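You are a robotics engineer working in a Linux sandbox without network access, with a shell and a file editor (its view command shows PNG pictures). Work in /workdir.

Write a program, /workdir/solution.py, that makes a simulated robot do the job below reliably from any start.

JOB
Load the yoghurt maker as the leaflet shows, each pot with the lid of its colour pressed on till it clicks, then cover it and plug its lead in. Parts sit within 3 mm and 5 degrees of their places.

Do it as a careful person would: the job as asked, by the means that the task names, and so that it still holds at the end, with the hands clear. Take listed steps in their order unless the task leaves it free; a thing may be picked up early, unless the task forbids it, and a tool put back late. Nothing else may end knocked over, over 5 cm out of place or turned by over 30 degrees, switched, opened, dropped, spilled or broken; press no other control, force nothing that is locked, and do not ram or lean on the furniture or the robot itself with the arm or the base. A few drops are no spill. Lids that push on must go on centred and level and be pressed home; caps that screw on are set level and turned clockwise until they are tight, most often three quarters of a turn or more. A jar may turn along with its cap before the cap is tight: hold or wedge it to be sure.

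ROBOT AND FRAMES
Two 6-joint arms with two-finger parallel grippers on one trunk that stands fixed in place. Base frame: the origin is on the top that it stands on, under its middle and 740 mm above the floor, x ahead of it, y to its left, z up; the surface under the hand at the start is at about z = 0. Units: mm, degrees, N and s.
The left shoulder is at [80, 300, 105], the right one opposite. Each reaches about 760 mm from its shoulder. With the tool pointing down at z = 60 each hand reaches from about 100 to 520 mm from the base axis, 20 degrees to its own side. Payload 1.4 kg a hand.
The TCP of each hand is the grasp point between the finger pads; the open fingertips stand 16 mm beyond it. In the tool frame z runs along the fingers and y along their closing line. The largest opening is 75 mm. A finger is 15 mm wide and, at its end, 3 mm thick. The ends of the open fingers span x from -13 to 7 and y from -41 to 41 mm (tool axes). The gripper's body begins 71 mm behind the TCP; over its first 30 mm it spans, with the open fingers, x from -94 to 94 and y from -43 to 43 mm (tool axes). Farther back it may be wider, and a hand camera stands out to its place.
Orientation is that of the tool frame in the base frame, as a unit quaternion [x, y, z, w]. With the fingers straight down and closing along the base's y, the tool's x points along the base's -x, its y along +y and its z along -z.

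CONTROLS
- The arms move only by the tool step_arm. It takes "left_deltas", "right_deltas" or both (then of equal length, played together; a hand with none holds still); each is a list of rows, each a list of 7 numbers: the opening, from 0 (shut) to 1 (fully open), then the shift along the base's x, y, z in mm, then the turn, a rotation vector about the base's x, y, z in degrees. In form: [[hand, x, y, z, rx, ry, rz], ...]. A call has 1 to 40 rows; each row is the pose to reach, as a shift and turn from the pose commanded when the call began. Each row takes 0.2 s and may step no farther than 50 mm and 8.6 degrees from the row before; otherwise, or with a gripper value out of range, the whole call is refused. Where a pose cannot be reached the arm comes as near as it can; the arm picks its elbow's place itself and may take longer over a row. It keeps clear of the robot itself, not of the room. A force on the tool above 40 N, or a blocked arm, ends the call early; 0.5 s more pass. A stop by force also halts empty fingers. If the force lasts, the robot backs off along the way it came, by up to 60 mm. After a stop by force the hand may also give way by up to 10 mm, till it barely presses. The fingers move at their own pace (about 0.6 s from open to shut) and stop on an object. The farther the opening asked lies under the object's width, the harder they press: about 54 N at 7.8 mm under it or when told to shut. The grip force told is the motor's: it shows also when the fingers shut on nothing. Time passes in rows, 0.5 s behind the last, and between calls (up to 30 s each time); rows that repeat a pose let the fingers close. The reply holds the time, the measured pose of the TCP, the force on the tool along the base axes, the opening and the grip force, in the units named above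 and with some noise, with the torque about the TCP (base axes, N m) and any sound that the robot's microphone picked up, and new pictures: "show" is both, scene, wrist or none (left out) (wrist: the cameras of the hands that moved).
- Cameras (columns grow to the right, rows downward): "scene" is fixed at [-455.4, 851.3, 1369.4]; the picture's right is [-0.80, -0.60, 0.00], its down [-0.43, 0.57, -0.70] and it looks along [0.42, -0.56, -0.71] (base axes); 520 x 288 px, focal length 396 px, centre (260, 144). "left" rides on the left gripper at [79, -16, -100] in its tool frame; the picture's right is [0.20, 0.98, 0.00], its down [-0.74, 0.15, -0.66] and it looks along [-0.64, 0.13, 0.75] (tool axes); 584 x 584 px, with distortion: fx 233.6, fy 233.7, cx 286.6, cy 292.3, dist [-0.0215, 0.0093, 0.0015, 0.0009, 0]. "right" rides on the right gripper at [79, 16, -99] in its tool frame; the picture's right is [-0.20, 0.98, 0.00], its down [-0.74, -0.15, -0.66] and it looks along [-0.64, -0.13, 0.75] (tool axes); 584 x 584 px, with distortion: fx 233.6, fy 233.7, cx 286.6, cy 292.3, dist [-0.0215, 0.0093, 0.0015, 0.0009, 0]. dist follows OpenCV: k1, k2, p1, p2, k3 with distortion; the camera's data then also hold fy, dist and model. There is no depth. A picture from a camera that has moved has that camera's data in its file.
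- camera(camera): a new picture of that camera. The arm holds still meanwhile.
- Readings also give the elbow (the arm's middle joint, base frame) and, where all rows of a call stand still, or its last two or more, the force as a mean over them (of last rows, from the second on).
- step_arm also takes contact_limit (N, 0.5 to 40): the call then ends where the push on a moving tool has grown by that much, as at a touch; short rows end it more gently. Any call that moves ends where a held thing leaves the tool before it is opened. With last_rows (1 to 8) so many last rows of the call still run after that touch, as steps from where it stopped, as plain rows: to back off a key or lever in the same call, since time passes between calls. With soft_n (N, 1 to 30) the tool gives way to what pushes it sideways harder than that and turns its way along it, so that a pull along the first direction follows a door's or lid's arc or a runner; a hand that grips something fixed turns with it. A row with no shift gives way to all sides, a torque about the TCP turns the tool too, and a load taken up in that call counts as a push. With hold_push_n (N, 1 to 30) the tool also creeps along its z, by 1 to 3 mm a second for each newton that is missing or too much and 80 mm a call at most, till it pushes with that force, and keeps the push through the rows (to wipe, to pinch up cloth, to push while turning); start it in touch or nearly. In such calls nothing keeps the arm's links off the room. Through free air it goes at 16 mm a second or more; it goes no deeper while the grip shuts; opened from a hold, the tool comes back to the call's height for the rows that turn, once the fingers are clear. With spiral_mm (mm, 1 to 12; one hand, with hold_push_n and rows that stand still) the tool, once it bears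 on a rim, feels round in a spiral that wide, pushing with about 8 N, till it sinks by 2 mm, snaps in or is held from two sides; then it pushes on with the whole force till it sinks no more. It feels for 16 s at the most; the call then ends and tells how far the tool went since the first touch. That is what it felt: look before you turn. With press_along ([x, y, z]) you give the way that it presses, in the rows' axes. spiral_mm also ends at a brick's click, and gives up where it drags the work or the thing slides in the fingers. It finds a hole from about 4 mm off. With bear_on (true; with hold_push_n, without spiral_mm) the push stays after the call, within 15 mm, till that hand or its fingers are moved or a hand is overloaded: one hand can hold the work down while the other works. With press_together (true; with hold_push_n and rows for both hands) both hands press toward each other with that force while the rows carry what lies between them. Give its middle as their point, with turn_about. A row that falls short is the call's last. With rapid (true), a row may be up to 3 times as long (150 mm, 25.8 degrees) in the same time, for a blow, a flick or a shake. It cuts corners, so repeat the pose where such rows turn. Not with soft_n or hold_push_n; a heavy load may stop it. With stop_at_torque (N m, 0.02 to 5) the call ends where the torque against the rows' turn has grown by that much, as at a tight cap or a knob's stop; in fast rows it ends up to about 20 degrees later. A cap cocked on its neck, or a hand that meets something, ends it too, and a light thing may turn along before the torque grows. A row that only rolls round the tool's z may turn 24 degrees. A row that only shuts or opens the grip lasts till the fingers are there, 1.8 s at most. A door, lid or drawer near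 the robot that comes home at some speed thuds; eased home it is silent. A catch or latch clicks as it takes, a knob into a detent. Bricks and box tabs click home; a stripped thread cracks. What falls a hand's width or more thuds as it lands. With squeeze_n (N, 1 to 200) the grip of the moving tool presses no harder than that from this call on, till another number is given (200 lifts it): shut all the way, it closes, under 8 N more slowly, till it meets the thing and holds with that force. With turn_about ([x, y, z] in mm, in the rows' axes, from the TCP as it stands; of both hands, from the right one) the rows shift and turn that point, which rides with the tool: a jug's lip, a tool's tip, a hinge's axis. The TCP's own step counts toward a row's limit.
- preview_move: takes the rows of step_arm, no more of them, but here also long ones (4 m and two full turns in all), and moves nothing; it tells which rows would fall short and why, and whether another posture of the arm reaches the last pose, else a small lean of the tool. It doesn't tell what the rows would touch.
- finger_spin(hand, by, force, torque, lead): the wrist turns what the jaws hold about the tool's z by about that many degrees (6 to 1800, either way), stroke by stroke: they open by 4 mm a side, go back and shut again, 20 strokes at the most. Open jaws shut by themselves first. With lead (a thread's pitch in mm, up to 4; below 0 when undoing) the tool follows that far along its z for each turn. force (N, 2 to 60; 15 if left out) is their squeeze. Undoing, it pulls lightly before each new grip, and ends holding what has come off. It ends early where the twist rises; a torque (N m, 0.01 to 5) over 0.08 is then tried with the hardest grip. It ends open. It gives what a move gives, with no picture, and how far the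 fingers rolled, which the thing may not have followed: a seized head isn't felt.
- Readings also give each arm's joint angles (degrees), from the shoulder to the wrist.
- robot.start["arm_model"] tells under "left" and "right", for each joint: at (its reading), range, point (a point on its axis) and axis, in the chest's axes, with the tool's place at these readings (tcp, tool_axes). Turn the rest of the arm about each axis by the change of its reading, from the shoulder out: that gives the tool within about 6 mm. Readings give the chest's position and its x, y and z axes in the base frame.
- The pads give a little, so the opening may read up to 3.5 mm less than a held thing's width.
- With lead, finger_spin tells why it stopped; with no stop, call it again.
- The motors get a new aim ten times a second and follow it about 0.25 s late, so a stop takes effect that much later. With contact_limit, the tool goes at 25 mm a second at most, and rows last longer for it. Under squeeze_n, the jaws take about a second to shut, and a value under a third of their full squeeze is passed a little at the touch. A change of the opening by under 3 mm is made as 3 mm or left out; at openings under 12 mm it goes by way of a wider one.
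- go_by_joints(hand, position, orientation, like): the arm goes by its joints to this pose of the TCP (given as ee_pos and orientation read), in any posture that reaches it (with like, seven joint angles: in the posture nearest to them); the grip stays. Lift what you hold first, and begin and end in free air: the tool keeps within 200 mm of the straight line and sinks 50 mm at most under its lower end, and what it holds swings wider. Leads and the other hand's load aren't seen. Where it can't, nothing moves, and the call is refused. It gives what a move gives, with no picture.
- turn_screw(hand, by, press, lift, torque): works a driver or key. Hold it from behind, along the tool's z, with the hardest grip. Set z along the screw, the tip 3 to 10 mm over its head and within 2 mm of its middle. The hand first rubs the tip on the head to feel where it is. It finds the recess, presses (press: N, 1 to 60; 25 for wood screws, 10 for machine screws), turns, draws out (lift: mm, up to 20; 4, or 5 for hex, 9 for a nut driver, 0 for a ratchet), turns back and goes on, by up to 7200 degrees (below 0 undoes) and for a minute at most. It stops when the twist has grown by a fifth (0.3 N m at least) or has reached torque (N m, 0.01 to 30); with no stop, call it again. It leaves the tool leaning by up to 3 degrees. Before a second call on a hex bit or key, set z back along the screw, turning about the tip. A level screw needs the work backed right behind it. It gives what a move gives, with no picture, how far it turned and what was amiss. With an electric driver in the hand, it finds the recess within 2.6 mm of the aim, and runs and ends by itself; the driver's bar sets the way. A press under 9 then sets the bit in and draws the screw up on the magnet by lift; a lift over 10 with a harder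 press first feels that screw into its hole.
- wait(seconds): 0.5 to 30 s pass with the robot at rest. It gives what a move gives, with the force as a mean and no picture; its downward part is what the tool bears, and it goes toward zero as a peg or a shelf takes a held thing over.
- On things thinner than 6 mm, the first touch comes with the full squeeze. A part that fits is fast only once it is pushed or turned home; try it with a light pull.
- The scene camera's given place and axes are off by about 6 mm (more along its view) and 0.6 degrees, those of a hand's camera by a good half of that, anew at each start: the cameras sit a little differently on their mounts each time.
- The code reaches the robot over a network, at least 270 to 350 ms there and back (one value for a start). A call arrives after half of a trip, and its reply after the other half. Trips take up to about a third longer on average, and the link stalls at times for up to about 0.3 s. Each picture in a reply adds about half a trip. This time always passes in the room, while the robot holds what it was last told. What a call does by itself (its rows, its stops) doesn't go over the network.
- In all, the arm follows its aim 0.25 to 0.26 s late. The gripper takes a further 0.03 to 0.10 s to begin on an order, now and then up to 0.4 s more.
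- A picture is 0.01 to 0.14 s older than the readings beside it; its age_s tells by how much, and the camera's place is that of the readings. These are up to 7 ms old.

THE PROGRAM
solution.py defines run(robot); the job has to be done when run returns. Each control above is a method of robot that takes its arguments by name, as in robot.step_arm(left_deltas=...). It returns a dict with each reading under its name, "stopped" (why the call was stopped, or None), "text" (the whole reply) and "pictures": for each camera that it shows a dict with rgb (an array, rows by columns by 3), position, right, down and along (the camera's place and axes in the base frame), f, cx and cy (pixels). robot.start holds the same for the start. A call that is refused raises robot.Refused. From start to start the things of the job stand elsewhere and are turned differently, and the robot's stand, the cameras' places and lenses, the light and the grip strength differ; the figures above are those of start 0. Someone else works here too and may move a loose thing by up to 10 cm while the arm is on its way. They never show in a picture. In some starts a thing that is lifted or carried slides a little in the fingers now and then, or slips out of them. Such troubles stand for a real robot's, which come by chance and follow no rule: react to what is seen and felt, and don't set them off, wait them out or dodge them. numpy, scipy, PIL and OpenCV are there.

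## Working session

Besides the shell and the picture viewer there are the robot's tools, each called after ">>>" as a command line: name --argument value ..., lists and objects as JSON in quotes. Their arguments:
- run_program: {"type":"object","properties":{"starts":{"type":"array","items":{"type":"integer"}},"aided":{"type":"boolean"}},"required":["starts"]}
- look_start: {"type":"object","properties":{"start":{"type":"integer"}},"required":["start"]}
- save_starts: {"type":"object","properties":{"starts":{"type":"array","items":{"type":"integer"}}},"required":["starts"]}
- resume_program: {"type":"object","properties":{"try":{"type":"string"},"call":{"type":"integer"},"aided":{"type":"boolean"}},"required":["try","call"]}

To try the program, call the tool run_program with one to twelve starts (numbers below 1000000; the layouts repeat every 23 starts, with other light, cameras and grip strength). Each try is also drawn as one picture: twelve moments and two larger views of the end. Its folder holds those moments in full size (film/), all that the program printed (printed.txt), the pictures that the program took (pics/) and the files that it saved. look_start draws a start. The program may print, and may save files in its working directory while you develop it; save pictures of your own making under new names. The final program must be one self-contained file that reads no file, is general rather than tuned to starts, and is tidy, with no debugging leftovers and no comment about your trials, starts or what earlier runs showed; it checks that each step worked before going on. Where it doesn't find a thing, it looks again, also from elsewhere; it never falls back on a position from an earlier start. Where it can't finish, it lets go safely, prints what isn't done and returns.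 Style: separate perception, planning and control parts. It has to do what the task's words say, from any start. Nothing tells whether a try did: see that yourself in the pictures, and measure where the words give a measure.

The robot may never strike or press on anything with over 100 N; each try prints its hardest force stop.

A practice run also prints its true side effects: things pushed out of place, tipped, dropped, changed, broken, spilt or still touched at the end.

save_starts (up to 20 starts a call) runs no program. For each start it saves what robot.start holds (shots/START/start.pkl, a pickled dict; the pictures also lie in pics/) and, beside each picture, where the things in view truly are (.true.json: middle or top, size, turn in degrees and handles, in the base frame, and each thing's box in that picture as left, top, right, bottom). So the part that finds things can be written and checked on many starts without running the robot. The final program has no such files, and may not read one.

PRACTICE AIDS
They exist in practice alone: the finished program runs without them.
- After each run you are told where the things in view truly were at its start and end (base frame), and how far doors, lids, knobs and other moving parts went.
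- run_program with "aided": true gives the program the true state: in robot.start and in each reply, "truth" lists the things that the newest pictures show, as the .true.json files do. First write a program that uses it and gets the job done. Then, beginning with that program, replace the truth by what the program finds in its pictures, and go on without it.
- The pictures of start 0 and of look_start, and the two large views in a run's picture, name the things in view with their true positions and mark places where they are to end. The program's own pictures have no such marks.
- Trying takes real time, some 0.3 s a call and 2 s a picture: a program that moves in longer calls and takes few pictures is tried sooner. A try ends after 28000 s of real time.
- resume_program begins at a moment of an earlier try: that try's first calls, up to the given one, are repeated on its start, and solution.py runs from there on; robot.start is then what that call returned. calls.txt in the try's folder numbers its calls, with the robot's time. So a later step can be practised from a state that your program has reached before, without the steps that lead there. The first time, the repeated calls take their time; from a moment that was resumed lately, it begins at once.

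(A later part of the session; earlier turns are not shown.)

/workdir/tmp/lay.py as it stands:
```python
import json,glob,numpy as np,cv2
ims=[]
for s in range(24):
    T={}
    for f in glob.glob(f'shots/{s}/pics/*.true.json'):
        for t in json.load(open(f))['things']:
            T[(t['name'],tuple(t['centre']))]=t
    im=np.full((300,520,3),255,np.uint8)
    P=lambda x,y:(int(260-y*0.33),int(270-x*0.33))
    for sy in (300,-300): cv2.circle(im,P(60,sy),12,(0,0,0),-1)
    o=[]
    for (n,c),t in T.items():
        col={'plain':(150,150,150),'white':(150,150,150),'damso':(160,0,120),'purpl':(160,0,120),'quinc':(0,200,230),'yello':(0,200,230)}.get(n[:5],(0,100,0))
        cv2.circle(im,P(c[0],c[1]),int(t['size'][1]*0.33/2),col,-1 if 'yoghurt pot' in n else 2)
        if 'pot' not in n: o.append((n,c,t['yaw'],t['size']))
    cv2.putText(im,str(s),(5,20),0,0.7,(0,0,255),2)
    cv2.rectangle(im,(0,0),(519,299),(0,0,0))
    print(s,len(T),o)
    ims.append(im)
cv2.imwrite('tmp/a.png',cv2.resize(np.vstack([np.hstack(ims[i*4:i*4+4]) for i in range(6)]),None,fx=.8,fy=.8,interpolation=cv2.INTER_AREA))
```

View /workdir/tmp/a.png

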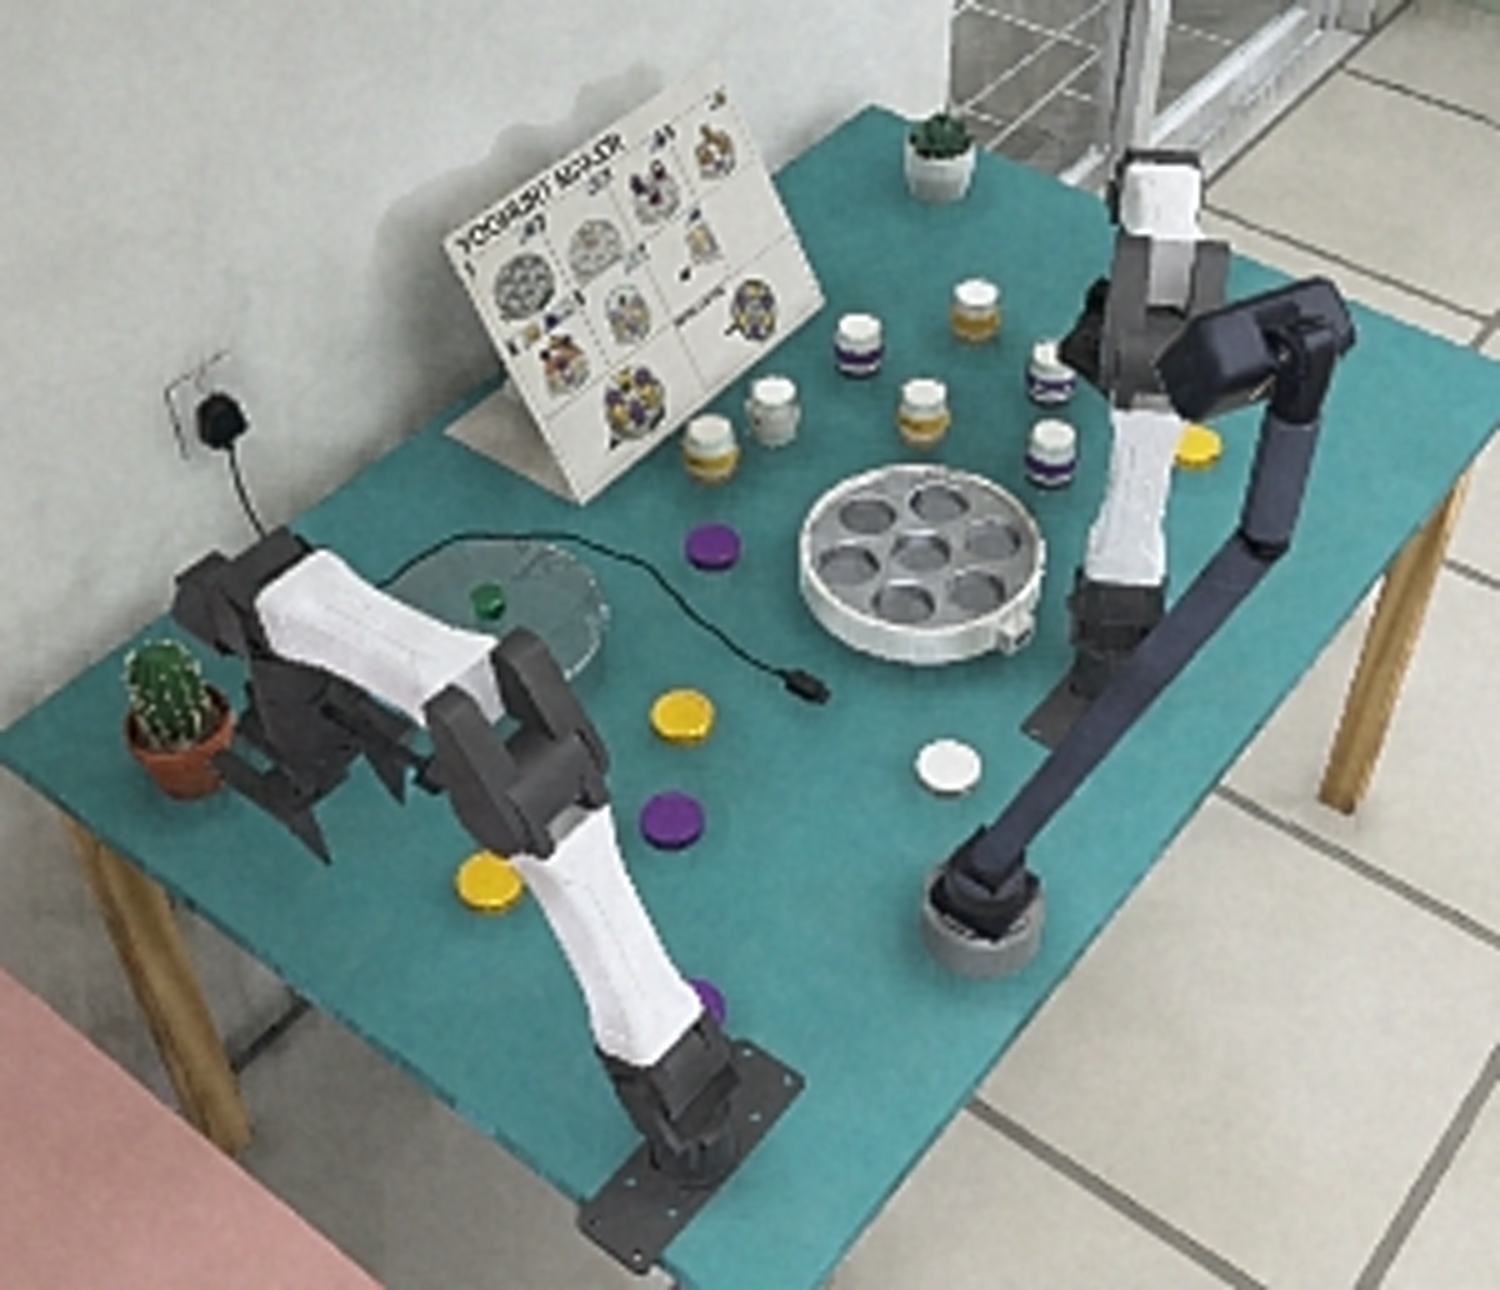

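```bash
cd /workdir; sed -i "s/    for (n,c),t in T.items():/    for (n,c),t in T.items():\n        if 'size' not in t: print('   ',t); continue/" tmp/lay.py; python3 tmp/lay.py
```

```text
0 16 [('yoghurt maker', (265.0, -302.0, 26.0), -8.0, [247.0, 237.0, 52.0]), ('clear cover', (532.0, 22.0, 42.0), -87.0, [214.0, 214.0, 84.0])]
1 16 [('yoghurt maker', (352.0, -292.0, 26.0), -90.0, [247.0, 237.0, 52.0]), ('clear cover', (544.0, 38.0, 42.0), -92.0, [214.0, 214.0, 84.0])]
2 16 [('yoghurt maker', (352.0, -292.0, 26.0), -90.0, [247.0, 237.0, 52.0]), ('clear cover', (544.0, 50.0, 42.0), -88.0, [214.0, 214.0, 84.0])]
3 16 [('yoghurt maker', (352.0, -292.0, 26.0), -90.0, [247.0, 237.0, 52.0]), ('clear cover', (514.0, 60.0, 42.0), -89.0, [214.0, 214.0, 84.0])]
4 16 [('yoghurt maker', (352.0, -292.0, 26.0), -90.0, [247.0, 237.0, 52.0]), ('clear cover', (556.0, 63.0, 42.0), -94.0, [214.0, 214.0, 84.0])]
5 16 [('yoghurt maker', (352.0, -292.0, 26.0), -90.0, [247.0, 237.0, 52.0]), ('clear cover', (533.0, 70.0, 42.0), -94.0, [214.0, 214.0, 84.0])]
6 16 [('yoghurt maker', (251.0, -349.0, 26.0), 4.0, [247.0, 237.0, 52.0]), ('clear cover', (513.0, 72.0, 42.0), -85.0, [214.0, 214.0, 84.0]), ('cactus', (645.0, 290.0, 81.0), -56.0, [90.0, 88.0, 161.0])]
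7 16 [('yoghurt maker', (396.0, 180.0, 26.0), -135.0, [247.0, 237.0, 52.0]), ('clear cover', (752.0, 298.0, 42.0), -136.0, [214.0, 214.0, 84.0]), ('lead plug', (464.0, 356.0, 8.0), 45.0, [20.0, 16.0, 55.0])]
    {'name': 'black lead', 'centre': [619.0, -43.0, 14.0], 'corners': [[302.0, -120.0, 8.0], [827.0, 60.0, 95.0], [827.0, 60.0, 88.0], [302.0, -120.0, 8.0]], 'top_z': 132.0, 'box': [-13, 307, 117, 455]}
8 16 [('yoghurt maker', (411.0, -295.0, 26.0), -176.0, [247.0, 237.0, 52.0]), ('clear cover', (511.0, 25.0, 42.0), -94.0, [214.0, 214.0, 84.0]), ('cactus', (645.0, 290.0, 81.0), -56.0, [90.0, 88.0, 161.0])]
9 16 [('yoghurt maker', (396.0, 110.0, 26.0), -135.0, [247.0, 237.0, 52.0]), ('clear cover', (769.0, 231.0, 42.0), -129.0, [214.0, 214.0, 84.0])]
10 16 [('yoghurt maker', (352.0, -292.0, 26.0), -90.0, [247.0, 237.0, 52.0]), ('clear cover', (521.0, 30.0, 42.0), -94.0, [214.0, 214.0, 84.0]), ('lead plug', (277.0, -120.0, 8.0), 90.0, [20.0, 16.0, 55.0])]
11 16 [('yoghurt maker', (352.0, -292.0, 26.0), -90.0, [247.0, 237.0, 52.0]), ('clear cover', (543.0, 47.0, 42.0), -90.0, [214.0, 214.0, 84.0])]
12 16 [('yoghurt maker', (375.0, 252.0, 26.0), 89.0, [247.0, 237.0, 52.0]), ('clear cover', (491.0, 586.0, 42.0), -87.0, [214.0, 214.0, 84.0])]
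13 16 [('yoghurt maker', (396.0, 180.0, 26.0), -135.0, [247.0, 237.0, 52.0]), ('clear cover', (784.0, 320.0, 42.0), -128.0, [214.0, 214.0, 84.0])]
14 16 [('yoghurt maker', (396.0, 180.0, 26.0), -135.0, [247.0, 237.0, 52.0]), ('clear cover', (756.0, 323.0, 42.0), -118.0, [214.0, 214.0, 84.0])]
15 16 [('yoghurt maker', (352.0, -292.0, 26.0), -90.0, [247.0, 237.0, 52.0]), ('clear cover', (521.0, 58.0, 42.0), -101.0, [214.0, 214.0, 84.0])]
16 16 [('yoghurt maker', (352.0, -292.0, 26.0), -90.0, [247.0, 237.0, 52.0]), ('clear cover', (529.0, 72.0, 42.0), -72.0, [214.0, 214.0, 84.0]), ('lead plug', (277.0, -120.0, 8.0), 90.0, [20.0, 16.0, 55.0])]
17 16 [('yoghurt maker', (352.0, -292.0, 26.0), -90.0, [247.0, 237.0, 52.0]), ('clear cover', (537.0, 31.0, 42.0), -94.0, [214.0, 214.0, 84.0])]
18 16 [('yoghurt maker', (352.0, -242.0, 26.0), -90.0, [247.0, 237.0, 52.0]), ('clear cover', (517.0, 82.0, 42.0), -89.0, [214.0, 214.0, 84.0])]
19 16 [('yoghurt maker', (352.0, -292.0, 26.0), -90.0, [247.0, 237.0, 52.0]), ('clear cover', (513.0, 34.0, 42.0), -86.0, [214.0, 214.0, 84.0])]
20 16 [('yoghurt maker', (352.0, -242.0, 26.0), -90.0, [247.0, 237.0, 52.0]), ('clear cover', (501.0, 59.0, 42.0), -89.0, [214.0, 214.0, 84.0])]
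21 16 [('yoghurt maker', (467.0, 180.0, 26.0), -135.0, [247.0, 237.0, 52.0]), ('clear cover', (813.0, 287.0, 42.0), -133.0, [214.0, 214.0, 84.0])]
22 16 [('yoghurt maker', (396.0, 110.0, 26.0), -135.0, [247.0, 237.0, 52.0]), ('clear cover', (773.0, 248.0, 42.0), -135.0, [214.0, 214.0, 84.0]), ('lead plug', (464.0, 285.0, 8.0), 45.0, [20.0, 16.0, 55.0])]
23 16 [('yoghurt maker', (265.0, -302.0, 26.0), -8.0, [247.0, 237.0, 52.0]), ('clear cover', (532.0, 22.0, 42.0), -87.0, [214.0, 214.0, 84.0])]
```

View /workdir/tmp/a.png

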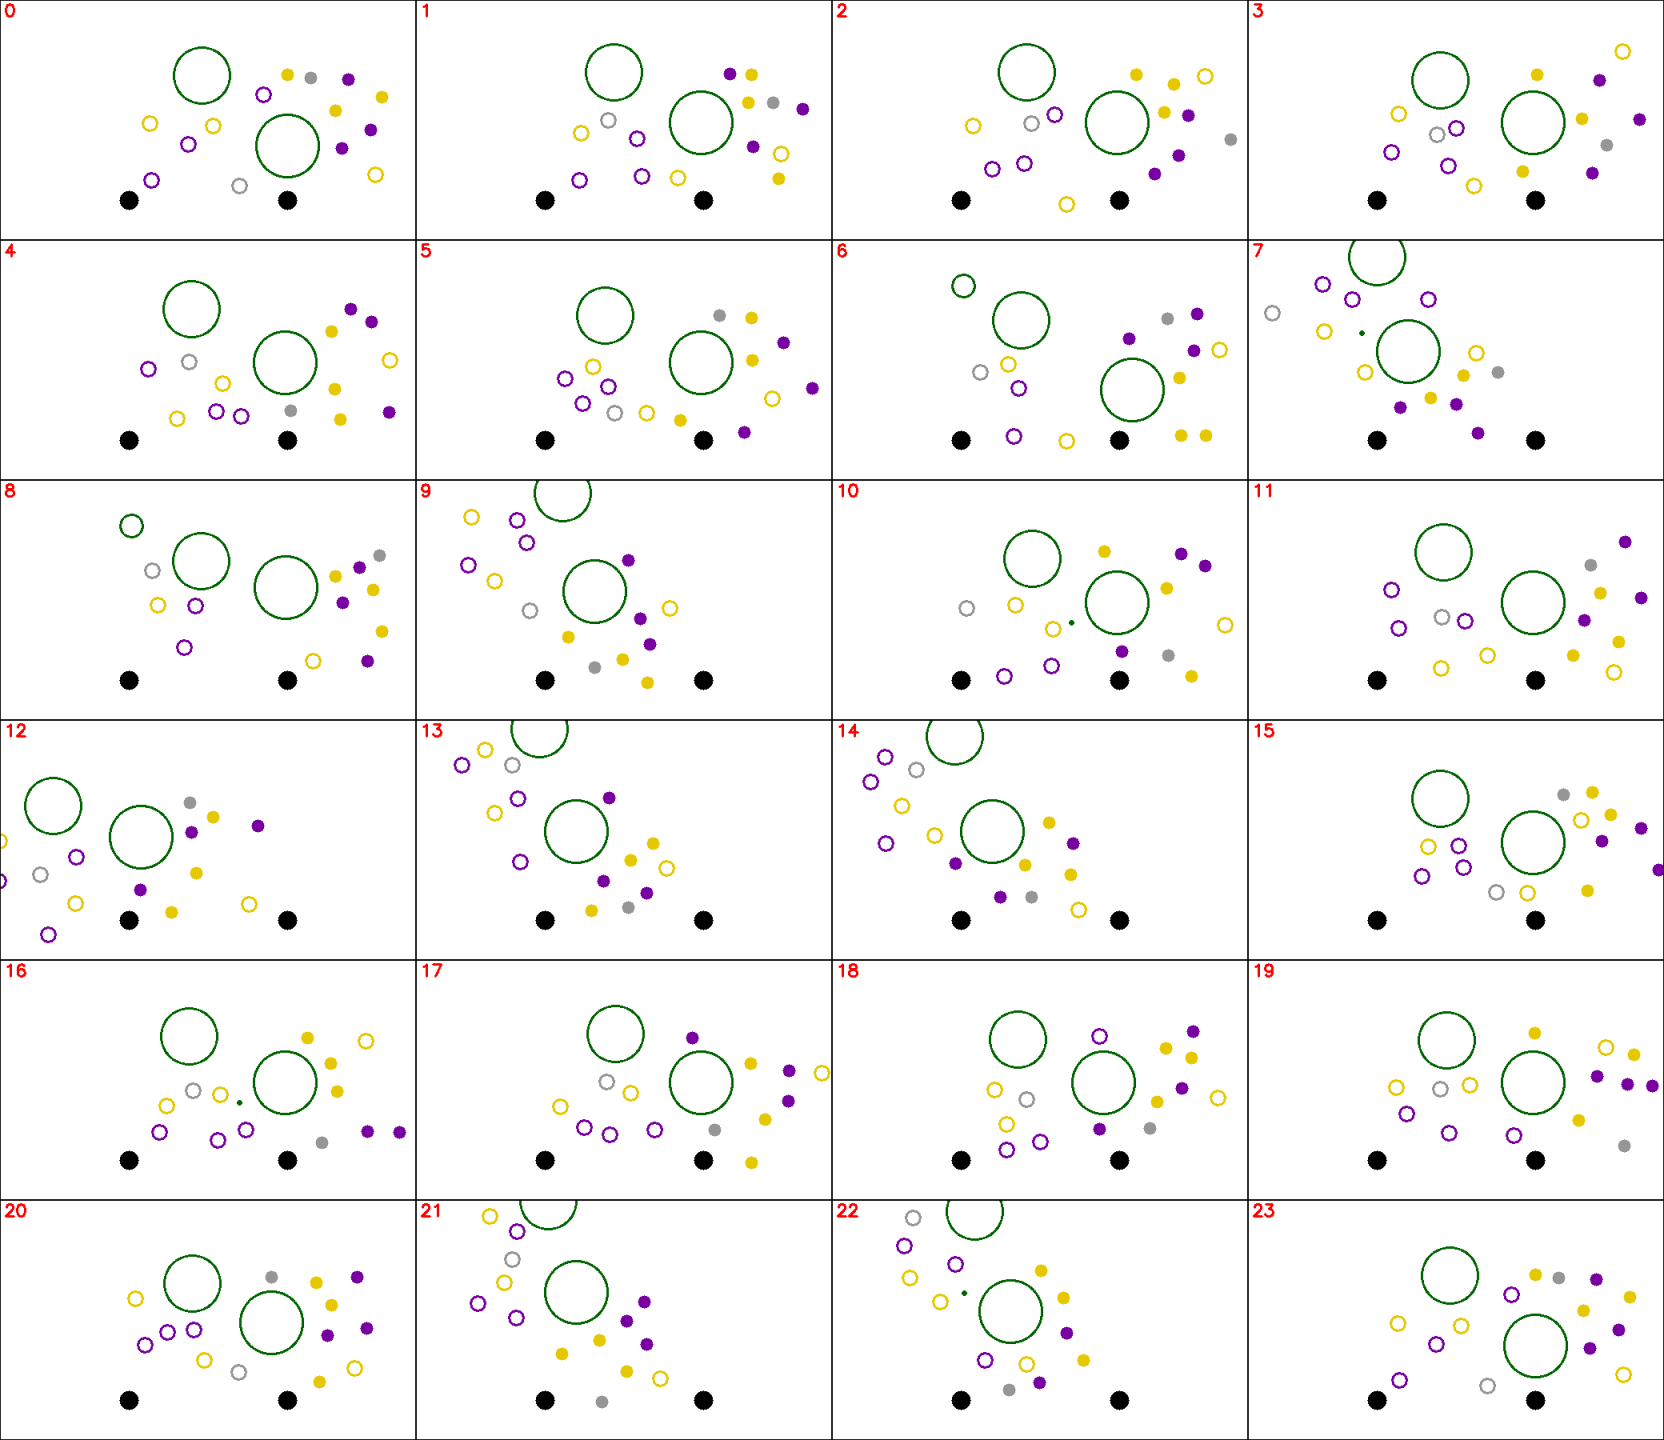

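```bash
cd /workdir; cat > explib.py <<'E'
import numpy as np, cv2, pickle, time
from scipy.spatial.transform import Rotation as Rot
np.set_printoptions(precision=1,suppress=True,linewidth=200)
DOWN=np.diag([-1.,1,-1])
def ori(yaw=0,pitch=0,roll=0):
    # pitch>0: fingers lean outwards along the heading
    return Rot.from_euler('z',yaw,degrees=True).as_matrix()@Rot.from_euler('y',-pitch,degrees=True).as_matrix()@Rot.from_euler('z',roll,degrees=True).as_matrix()@DOWN
class H:
    def __init__(s,robot):
        s.r=robot; s.last=robot.start; s.log=[]
        s.p={h:np.array(robot.start[h+'_ee_pos']) for h in ('left','right')}
        s.R={h:Rot.from_quat(robot.start[h+'_orientation']).as_matrix() for h in ('left','right')}
        s.g={'left':1.,'right':1.}
    def mv(s,h,p=None,R=None,g=None,step=30,ang=7,hold=1,show=None,**k):
        p=s.p[h] if p is None else np.array(p,float); R=s.R[h] if R is None else R
        g=s.g[h] if g is None else g
        d=p-s.p[h]; rv=np.degrees(Rot.from_matrix(R@s.R[h].T).as_rotvec())
        n=int(max(1,np.ceil(np.linalg.norm(d)/step),np.ceil(np.linalg.norm(rv)/ang)))
        rows=[[g,*(d*min(i,n)/n),*(rv*min(i,n)/n)] for i in range(1,n+1+hold)]
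        rows=[[float(x) for x in r] for r in rows]
        if show: k['show']=show
        o=s.r.step_arm(**{h+'_deltas':rows},**k)
        s.p[h]=p; s.R[h]=R; s.g[h]=g; s.last=o
        Rm=Rot.from_quat(o[h+'_orientation']).as_matrix()
        print(f"t={o['time_s']:.1f}",h,'cmd',p,'err',np.array(o[h+'_ee_pos'])-p,'rot',np.degrees(Rot.from_matrix(Rm@R.T).as_rotvec()),'F',o[h+'_ft_force'],'w',o[h+'_grip_width'],o[h+'_grasp_force'],'q',o[h+'_joint angles'],o['stopped'])
        s.log.append(o)
        return o
    def save(s): pickle.dump(s.log,open('log.pkl','wb'))
E
cat > tmp/main.py <<'E'
def run(robot):
    h=H(robot)
    o=h.mv('right',[157,-537,250]); print(o['text'])
    h.mv('right',[330,-320,250],ori(0,0),show='wrist')
    h.mv('right',[450,-320,200],ori(0,35),show='wrist')
    h.mv('right',[530,-320,180],ori(0,45),show='wrist')
    h.mv('right',[540,-250,160],ori(0,35),show='wrist')
    h.mv('right',[540,-390,160],ori(0,35),show='wrist')
    h.mv('right',[330,-290,170],ori(0,-10),show='wrist')
    h.mv('right',[260,-130,120],ori(-45,0),show='wrist')
    h.mv('right',[270,-130,80],ori(-45,0),show='wrist')
    h.mv('right',[270,-130,150],ori(0,0),show='wrist')
    h.mv('right',[450,20,150],ori(30,10),show='wrist')
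    h.save()
E
cat explib.py tmp/main.py > solution.py
```

```text
(no output)
```

>>> run_program --starts '[1]' --aided true

```text
start 1: the program ran to its end; ended at 26 s after 11 calls; force stops 1, the hardest at 47 N; side effects: none; picture: runs/004_start1/film.png
truly, at the start (base frame, mm): yoghurt maker middle [352.0, -292.0, 26.0], turned -90.0 degrees; plain yoghurt pot middle [429.0, -564.0, 32.0], turned 51.0 degrees; damson yoghurt pot middle [263.0, -489.0, 32.0], turned 25.0 degrees; quince yoghurt pot middle [430.0, -472.0, 32.0], turned -16.0 degrees; damson yoghurt pot middle [538.0, -400.0, 32.0], turned -42.0 degrees; quince yoghurt pot middle [140.0, -585.0, 32.0], turned 128.0 degrees; damson yoghurt pot middle [405.0, -678.0, 32.0], turned -62.0 degrees; quince yoghurt pot middle [534.0, -484.0, 32.0], turned 98.0 degrees; clear cover middle [544.0, 38.0, 42.0], turned -92.0 degrees; white pot lid middle [363.0, 59.0, 8.0], turned -93.0 degrees; purple pot lid middle [136.0, 169.0, 8.0], turned -114.0 degrees; yellow pot lid middle [143.0, -206.0, 8.0], turned 25.0 degrees; purple pot lid middle [150.0, -69.0, 8.0], turned -96.0 degrees; yellow pot lid middle [234.0, -595.0, 8.0], turned 26.0 degrees; purple pot lid middle [293.0, -50.0, 8.0], turned -109.0 degrees; yellow pot lid middle [314.0, 162.0, 8.0], turned 149.0 degrees
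truly, at the end (base frame, mm): yoghurt maker middle [352.0, -292.0, 26.0], turned -90.0 degrees; plain yoghurt pot middle [429.0, -564.0, 32.0], turned 51.0 degrees; damson yoghurt pot middle [263.0, -489.0, 32.0], turned 25.0 degrees; damson yoghurt pot middle [538.0, -400.0, 32.0], turned -42.0 degrees; quince yoghurt pot middle [140.0, -585.0, 32.0], turned 128.0 degrees; damson yoghurt pot middle [405.0, -678.0, 32.0], turned -62.0 degrees; quince yoghurt pot middle [534.0, -484.0, 32.0], turned 98.0 degrees; clear cover middle [544.0, 38.0, 42.0], turned -92.0 degrees; white pot lid middle [363.0, 59.0, 8.0], turned -93.0 degrees; purple pot lid middle [136.0, 169.0, 8.0], turned -114.0 degrees; yellow pot lid middle [143.0, -206.0, 8.0], turned 25.0 degrees; purple pot lid middle [150.0, -69.0, 8.0], turned -96.0 degrees; yellow pot lid middle [234.0, -595.0, 8.0], turned 26.0 degrees; purple pot lid middle [293.0, -50.0, 8.0], turned -109.0 degrees; yellow pot lid middle [314.0, 162.0, 8.0], turned 149.0 degrees; lead plug middle [282.0, -107.0, 8.0], turned 88.0 degrees
h: 75.1
left_grasp_force: 0.0
left_joint angles: [0.3, 24.9, 0.0, 72.9, 81.9, 89.6, 0.7]
left_elbow: [191.1, 299.0, 345.3]
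right_ee_pos: [159.5, -540.1, 177.2]
right_orientation: [0.006, 1.0, -0.006, -0.001]
right_ft_force: [-1.4, 2.0, -1.6]
right_wrist_torque: [-0.02, -0.01, 0.0]
right_grip_width: 75.1
right_grasp_force: 0.0
right_joint angles: [-58.9, 2.3, 0.0, 90.4, 86.8, 90.4, -58.2]
right_elbow: [76.2, -326.1, 368.9]
right hand out of reach, approached as far as the arm can: row 2 (row 2: joint 4 at its end (1 is at the shoulder); short by 11.0 mm and 0.0 degrees)
right joints allow a turn about the tool's z of: [190.0, -60.0]
chest position: [-0.1, -0.1, 105.0]
chest axes: [[1.0, 0.0, 0.0], [0.0, 1.0, 0.0], [0.0, 0.0, 1.0]]
t=4.0 right cmd [ 330. -320.  250.] err [ -6.8  -7.1 -72.7] rot [ 0.1 -0.5  0.8] F [-1.7, 0.5, -2.3] w 75.1 0.1 q [-5.0, 8.6, 0.0, 83.3, 87.6, 89.8, -5.8] None
t=6.4 right cmd [ 450. -320.  200.] err [-10.3  -7.5 -74.1] rot [-0.5  0.8  0.2] F [2.7, -0.1, 0.7] w 75.1 0.1 q [-4.6, 2.3, 0.0, 106.0, 37.6, 87.7, -4.2] None
t=8.2 right cmd [ 530. -320.  180.] err [ -7.2  -8.1 -74.7] rot [-0.8  0.7  0.2] F [-3.3, -1.0, -0.8] w 75.1 0.0 q [-4.0, 13.3, 0.0, 102.8, 19.6, 87.7, -3.5] None
t=10.3 right cmd [ 540. -250.  160.] err [ -4.7  -7.8 -70.9] rot [-0.3 -0.7  0.1] F [-3.4, 0.2, -0.9] w 75.1 0.1 q [5.9, 23.0, 0.0, 89.5, 31.8, 93.4, 4.4] None
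t=12.6 right cmd [ 540. -390.  160.] err [ -6.   -7.4 -71.5] rot [-0.2 -0.7 -0.9] F [-2.4, 0.8, -0.2] w 75.1 0.0 q [-13.1, 24.8, 0.0, 86.9, 33.0, 83.1, -10.1] None
t=15.4 right cmd [ 330. -290.  170.] err [ -3.9  -5.9 -72.6] rot [ 0.  -0.7  0.6] F [2.4, 0.4, 0.2] w 75.1 0.1 q [0.8, 17.2, 0.0, 93.4, 78.7, 89.8, 0.1] None
t=18.1 right cmd [ 260. -130.  120.] err [ -6.7 -10.6 -72.8] rot [-0.8  0.1  1. ] F [1.6, 0.3, 0.9] w 75.1 0.0 q [30.3, 0.5, 0.0, 122.0, 58.0, 90.7, 74.4] None
t=19.8 right cmd [ 270. -130.   80.] err [-12.7   1.7 -48.3] rot [3.4 0.8 0.2] F [0.5, 1.2, 3.3] w 75.1 0.0 q [29.5, 2.6, 0.0, 124.3, 52.0, 86.6, 74.4] stopped in row 3 (right hand): the force on the tool passed its limit at 47 N (the readings are from after the stop); the commanded pose is now the measured one
t=22.5 right cmd [ 270. -130.  150.] err [-17.2  -5.6 -51.2] rot [-0.6  1.7 -1. ] F [-0.6, -1.3, -0.3] w 75.1 0.1 q [34.4, 5.3, 0.0, 105.3, 71.1, 89.5, 35.4] None
t=25.3 right cmd [450.  20. 150.] err [-40.1 -23.8 -50.2] rot [-0.9  2.1 -4.6] F [-0.8, -0.2, 0.5] w 75.1 0.1 q [39.6, 52.5, 0.0, 33.2, 86.7, 91.8, 14.1] None
```

```bash
cd /workdir; ls runs/004_start1 runs/004_start1/pics; cat runs/004_start1/calls.txt | cut -c1-200; cat > mont.py <<'E'
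import sys,cv2,numpy as np
def mont(files,out,cols=3,scale=1,rot=True):
    ims=[]
    for f in files:
        im=cv2.imread(f)
        if rot and im.shape[0]==im.shape[1]: im=im[::-1,::-1].copy()
        im=cv2.resize(im,None,fx=scale,fy=scale,interpolation=cv2.INTER_CUBIC if scale>1 else cv2.INTER_AREA)
        cv2.putText(im,f.split('/')[-1],(5,20),0,0.6,(0,0,255),2); ims.append(im)
    H=max(i.shape[0] for i in ims); W=max(i.shape[1] for i in ims)
    ims=[np.pad(i,((0,H-i.shape[0]),(0,W-i.shape[1]),(0,0))) for i in ims]
    while len(ims)%cols: ims.append(ims[0]*0)
    cv2.imwrite(out,np.vstack([np.hstack(ims[i:i+cols]) for i in range(0,len(ims),cols)]))
if __name__=='__main__': mont(sys.argv[3:],'tmp/a.png',int(sys.argv[1]),float(sys.argv[2]))
E
python3 mont.py 3 1 $(ls runs/004_start1/pics/*right.png | tail -10 | head -9)
```

```text
runs/004_start1:
calls.txt
film
film.png
log.pkl
pics
printed.txt
solution.py

runs/004_start1/pics:
000_left.json
000_left.png
000_right.json
000_right.png
000_scene.json
000_scene.png
002_right.json
002_right.png
003_right.json
003_right.png
005_right.json
005_right.png
006_right.json
006_right.png
007_right.json
007_right.png
009_right.json
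009_right.png
010_right.json
010_right.png
012_right.json
012_right.png
013_right.json
013_right.png
014_right.json
014_right.png
1 1.2 s step_arm
2 4.0 s step_arm
3 6.4 s step_arm
4 8.2 s step_arm
5 10.3 s step_arm
6 12.6 s step_arm
7 15.4 s step_arm
8 18.1 s step_arm
9 19.8 s step_arm
10 22.5 s step_arm
11 25.3 s step_arm
```

View /workdir/tmp/a.png

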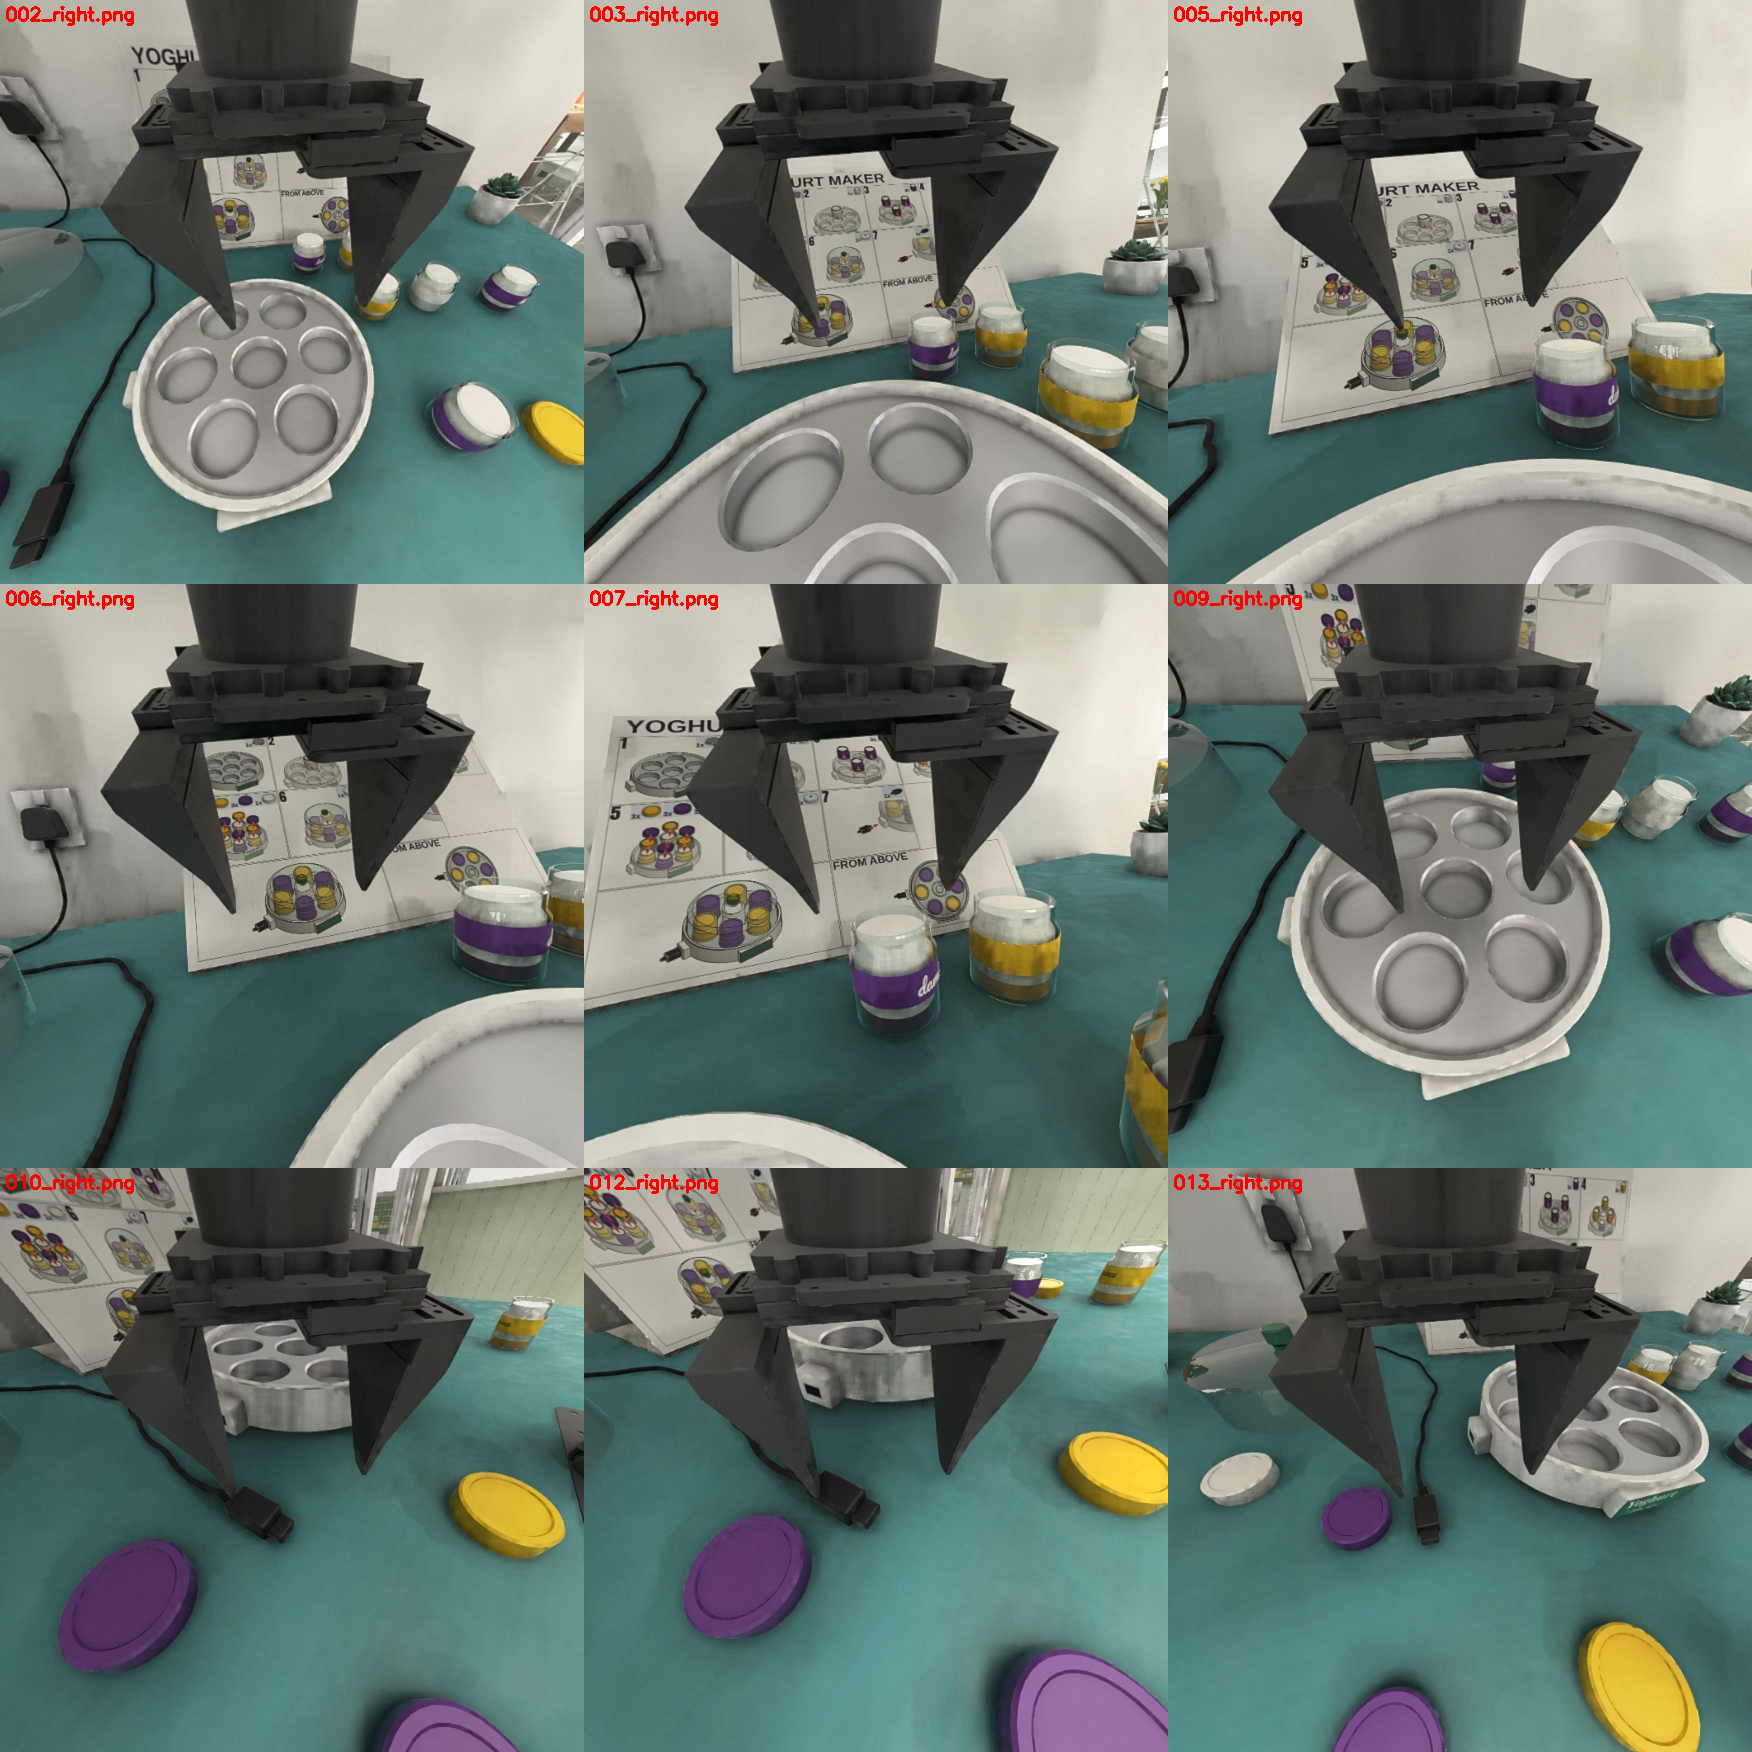

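```bash
cd /workdir; cat > kin0.py <<'E'
import pickle,numpy as np,glob,json
from scipy.spatial.transform import Rotation as Rot
np.set_printoptions(precision=2,suppress=True,linewidth=200)
def fk(m,q,full=False):
    R=np.eye(3);t=np.zeros(3);out=[]
    for j in range(7):
        a=np.array(m['axis'][j]);p=np.array(m['point'][j])
        if not a.any(): continue
        out.append((R@p+t,R@a))
        Rj=Rot.from_rotvec(a/np.linalg.norm(a)*np.radians(q[j]-m['at'][j])).as_matrix()
        t=t+R@(p-Rj@p);R=R@Rj
    r=(R@np.array(m['tcp'])+t,R@np.array(m['tool_axes']).T)
    return (r,out) if full else r
if __name__=='__main__':
  for s in (0,1,9):
    d=pickle.load(open(f'shots/{s}/start.pkl','rb'))
    for h in ('left','right'):
        m=d['arm_model'][h]
        (p,R),o=fk(m,[0,0,0,90,90,90,0],True)
        print(s,h,p,R.ravel()); 
        if s==0:
            for a in o: print('   ',a)
  L=pickle.load(open('runs/004_start1/log.pkl','rb'))
  m=pickle.load(open(f'shots/1/start.pkl','rb'))['arm_model']['right']
  for o in L:
    p,R=fk(m,o['right_joint angles']); print(p+o['chest position']-o['right_ee_pos'],np.degrees(Rot.from_matrix(R@Rot.from_quat(o['right_orientation']).as_matrix().T).as_rotvec()))
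  print(L[-2]['text']); print(L[-2]['truth']); print(L[-2].keys())
  for s in range(23):
    T={}
    for f in glob.glob(f'shots/{s}/pics/*.true.json')+glob.glob(f'shots/{s+23}/pics/*.true.json'):
        for t in json.load(open(f))['things']: T[(t['name'],tuple(t['centre']))]=t
    D=lambda c:(int(np.hypot(c[0]-60,c[1]-300)),int(np.hypot(c[0]-60,c[1]+300)))
    print(s,'maker',[D(c) for n,c in T if 'maker' in n],'cover',[D(c) for n,c in T if 'cover' in n],'pots',sorted(min(D(c)) for n,c in T if 'yoghurt pot' in n),'lids',sorted(min(D(c)) for n,c in T if 'lid' in n))
E
python3 kin0.py
```

```text
0 left [280.98 300.04  83.69] [-1.  0.  0. -0.  1.  0. -0.  0. -1.]
    (array([ 60. , 300. , -40.9]), array([ 0.,  0., -1.]))
    (array([ 80.  , 299.99,   0.  ]), array([0., 1., 0.]))
    (array([ 80.03, 299.93, 264.01]), array([ 0.,  1., -0.]))
    (array([324.99, 300.01, 324.08]), array([ 0.,  1., -0.]))
    (array([364.52, 300.  , 250.08]), array([ 1., -0.,  0.]))
    (array([325.04, 300.03, 214.78]), array([-0., -0.,  1.]))
0 right [ 280.97 -299.99   83.8 ] [-1. -0.  0. -0.  1.  0. -0.  0. -1.]
    (array([  60. , -300. ,  -40.9]), array([0., 0., 1.]))
    (array([  79.96, -299.97,    0.  ]), array([0., 1., 0.]))
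    (array([  79.94, -299.98,  264.06]), array([ 0.,  1., -0.]))
    (array([ 325.02, -299.99,  324.04]), array([ 0.,  1., -0.]))
    (array([ 364.5 , -300.04,  250.03]), array([-1., -0., -0.]))
    (array([ 325.  , -299.95,  214.74]), array([ 0.,  0., -1.]))
1 left [280.96 300.01  83.7 ] [-1.  0. -0. -0.  1. -0.  0. -0. -1.]
1 right [ 280.98 -299.97   83.78] [-1. -0. -0. -0.  1.  0.  0. -0. -1.]
9 left [280.92 299.96  83.65] [-1. -0. -0.  0.  1. -0.  0. -0. -1.]
9 right [ 280.94 -299.97   83.73] [-1.  0.  0. -0.  1.  0.  0. -0. -1.]
[ 0.16  0.04 -0.18] [ 0.05 -0.04 -0.01]
[ 0.    0.11 -0.04] [ 0.04 -0.06  0.  ]
[-0.34  0.37 -0.62] [ 0.09  0.02 -0.02]
[-0.22 -0.32  0.1 ] [ 0.01 -0.04 -0.05]
[-0.24  0.32 -0.06] [ 0.1  -0.09  0.2 ]
[ 0.01 -0.35  0.4 ] [-0.09 -0.13  0.02]
[ 0.02  0.2  -0.22] [0.14 0.02 0.1 ]
[-0.27  0.05  0.12] [-0.03 -0.   -0.05]
[ 0.31 -0.04  0.28] [ 0.06 -0.09 -0.05]
[-0.3   0.03  0.19] [ 0.01 -0.03  0.03]
[-0.    0.41  0.06] [ 0.02 -0.13  0.01]
time_s: 22.5
left_ee_pos: [399.5, 296.4, 130.2]
left_orientation: [-0.003, 1.0, -0.003, 0.003]
left_ft_force: [-0.5, 0.0, 0.5]
left_wrist_torque: [0.0, -0.02, -0.06]
left_grip_width: 75.1
left_grasp_force: 0.0
left_joint angles: [0.3, 24.9, 0.0, 72.9, 81.9, 89.6, 0.7]
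left_elbow: [191.1, 299.0, 345.3]
right_ee_pos: [252.8, -135.6, 98.8]
right_orientation: [0.009, 1.0, -0.005, -0.015]
right_ft_force: [-0.6, -1.3, -0.3]
right_wrist_torque: [0.05, -0.01, 0.0]
right_grip_width: 75.1
right_grasp_force: 0.1
right_joint angles: [34.4, 5.3, 0.0, 105.3, 71.1, 89.5, 35.4]
right_elbow: [97.0, -275.1, 367.9]
right joints allow a turn about the tool's z of: [80.0, -160.0]
chest position: [-0.1, -0.1, 105.0]
chest axes: [[1.0, 0.0, 0.0], [0.0, 1.0, 0.0], [0.0, 0.0, 1.0]]
stops so far: 1, the hardest at 47 N
[{'name': 'yoghurt maker', 'centre': [352.0, -292.0, 26.0], 'size': [247.0, 237.0, 52.0], 'yaw': -90.0, 'tilt': 0, 'foot_top_z': [0.0, 52.0]}, {'name': 'plain yoghurt pot', 'centre': [429.0, -564.0, 32.0], 'size': [54.0, 54.0, 64.0], 'yaw': 51.0, 'tilt': 0, 'foot_top_z': [0.0, 64.0]}, {'name': 'damson yoghurt pot', 'centre': [263.0, -489.0, 32.0], 'size': [54.0, 54.0, 64.0], 'yaw': 25.0, 'tilt': 0, 'foot_top_z': [0.0, 64.0]}, {'name': 'quince yoghurt pot', 'centre': [430.0, -472.0, 32.0], 'size': [54.0, 54.0, 64.0], 'yaw': -16.0, 'tilt': 0, 'foot_top_z': [0.0, 64.0]}, {'name': 'damson yoghurt pot', 'centre': [538.0, -400.0, 32.0], 'size': [54.0, 54.0, 64.0], 'yaw': -42.0, 'tilt': 0, 'foot_top_z': [0.0, 64.0]}, {'name': 'quince yoghurt pot', 'centre': [140.0, -585.0, 32.0], 'size': [54.0, 54.0, 64.0], 'yaw': 128.0, 'tilt': 0, 'foot_top_z': [0.0, 64.0]}, {'name': 'damson yoghurt pot', 'centre': [405.0, -678.0, 32.0], 'size': [54.0, 54.0, 64.0], 'yaw': -62.0, 'tilt': 0, 'foot_top_z': [0.0, 64.0]}, {'name': 'quince yoghurt pot', 'centre': [534.0, -484.0, 32.0], 'size': [54.0, 54.0, 64.0], 'yaw': 98.0, 'tilt': 0, 'foot_top_z': [0.0, 64.0]}, {'name': 'clear cover', 'centre': [544.0, 38.0, 42.0], 'size': [214.0, 214.0, 84.0], 'yaw': -92.0, 'tilt': 0, 'foot_top_z':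 [0.0, 84.0]}, {'name': 'white pot lid', 'centre': [363.0, 59.0, 8.0], 'size': [56.0, 56.0, 16.0], 'yaw': -93.0, 'tilt': 0, 'foot_top_z': [0.0, 16.0]}, {'name': 'purple pot lid', 'centre': [136.0, 169.0, 8.0], 'size': [56.0, 56.0, 16.0], 'yaw': -114.0, 'tilt': 0, 'foot_top_z': [0.0, 16.0]}, {'name': 'yellow pot lid', 'centre': [143.0, -206.0, 8.0], 'size': [56.0, 56.0, 16.0], 'yaw': 25.0, 'tilt': 0, 'foot_top_z': [0.0, 16.0]}, {'name': 'purple pot lid', 'centre': [150.0, -69.0, 8.0], 'size': [56.0, 56.0, 16.0], 'yaw': -96.0, 'tilt': 0, 'foot_top_z': [0.0, 16.0]}, {'name': 'yellow pot lid', 'centre': [234.0, -595.0, 8.0], 'size': [56.0, 56.0, 16.0], 'yaw': 26.0, 'tilt': 0, 'foot_top_z': [0.0, 16.0]}, {'name': 'purple pot lid', 'centre': [293.0, -50.0, 8.0], 'size': [56.0, 56.0, 16.0], 'yaw': -109.0, 'tilt': 0, 'foot_top_z': [0.0, 16.0]}, {'name': 'yellow pot lid', 'centre': [314.0, 162.0, 8.0], 'size': [56.0, 56.0, 16.0], 'yaw': 149.0, 'tilt': 0, 'foot_top_z': [0.0, 16.0]}]
dict_keys(['stopped', 'text', 'time_s', 'left_ee_pos', 'left_orientation', 'left_ft_force', 'left_wrist_torque', 'left_grip_width', 'left_grasp_force', 'left_joint angles', 'left_elbow', 'right_ee_pos', 'right_orientation', 'right_ft_force', 'right_wrist_torque', 'right_grip_width', 'right_grasp_force', 'right_joint angles', 'right_elbow', "right joints allow a turn about the tool's z of", 'chest position', 'chest axes', 'stops so far', 'truth', 'pictures'])
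0 maker [(635, 205)] cover [(547, 571)] pots [286, 384, 413, 471, 476, 511, 529] lids [115, 189, 301, 309, 347, 395, 409]
1 maker [(660, 292)] cover [(550, 590)] pots [277, 296, 408, 453, 488, 508, 511] lids [125, 151, 247, 289, 341, 342, 387]
2 maker [(660, 292)] cover [(544, 597)] pots [168, 282, 374, 412, 478, 480, 483] lids [167, 200, 276, 285, 394, 405, 572]
3 maker [(660, 292)] cover [(513, 579)] pots [117, 238, 340, 356, 474, 500, 515] lids [188, 239, 300, 335, 338, 404, 654]
4 maker [(660, 292)] cover [(549, 614)] pots [111, 217, 263, 400, 444, 550, 551] lids [194, 199, 277, 288, 325, 373, 491]
5 maker [(660, 292)] cover [(525, 600)] pots [114, 157, 354, 458, 475, 478, 497] lids [199, 237, 244, 284, 306, 313, 333]
6 maker [(676, 197)] cover [(507, 586)] pots [234, 328, 330, 384, 442, 494, 560] lids [194, 198, 200, 267, 296, 337, 511]
7 maker [(356, 585)] cover [(692, 914)] pots [152, 199, 219, 261, 293, 328, 364] lids [261, 397, 456, 540, 566, 620, 625]
8 maker [(690, 351)] cover [(528, 555)] pots [314, 361, 402, 432, 473, 507, 589] lids [114, 121, 242, 304, 378, 424]
9 maker [(386, 530)] cover [(712, 885)] pots [184, 196, 212, 242, 305, 331, 534] lids [269, 298, 419, 520, 523, 613, 676]
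10 maker [(660, 292)] cover [(534, 566)] pots [109, 208, 273, 390, 491, 533, 541] lids [162, 164, 260, 272, 314, 353, 450]
11 maker [(660, 292)] cover [(545, 594)] pots [171, 292, 347, 412, 482, 507, 624] lids [203, 214, 247, 299, 342, 345, 345]
12 maker [(318, 635)] cover [(517, 985)] pots [121, 165, 312, 373, 408, 479, 502] lids [156, 210, 308, 309, 377, 516, 575]
13 maker [(356, 585)] cover [(724, 953)] pots [181, 235, 269, 286, 346, 355, 522] lids [237, 240, 448, 471, 599, 664, 684]
14 maker [(356, 585)] cover [(696, 934)] pots [173, 215, 251, 280, 321, 336, 453] lids [156, 336, 405, 485, 592, 624, 679]
15 maker [(660, 292)] cover [(520, 583)] pots [226, 393, 488, 490, 504, 529, 531] lids [106, 179, 236, 334, 340, 402, 416]
16 maker [(660, 292)] cover [(521, 598)] pots [148, 322, 323, 401, 439, 470, 537] lids [156, 191, 250, 271, 354, 358, 541]
17 maker [(660, 292)] cover [(547, 580)] pots [122, 182, 280, 391, 406, 464, 469] lids [194, 210, 214, 263, 372, 377, 556]
18 maker [(615, 297)] cover [(506, 595)] pots [137, 167, 261, 361, 459, 473, 561] lids [178, 220, 296, 306, 340, 441, 475]
19 maker [(660, 292)] cover [(525, 562)] pots [224, 343, 394, 453, 480, 524, 546] lids [121, 207, 284, 291, 361, 375, 503]
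20 maker [(615, 297)] cover [(502, 568)] pots [140, 288, 396, 405, 457, 470, 535] lids [211, 216, 283, 296, 323, 364, 383]
21 maker [(424, 629)] cover [(753, 954)] pots [187, 217, 299, 306, 308, 414, 434] lids [180, 328, 445, 469, 547, 646, 726]
22 maker [(386, 530)] cover [(714, 899)] pots [188, 201, 304, 323, 441, 571] lids [177, 283, 379, 502, 514, 622, 714]
```

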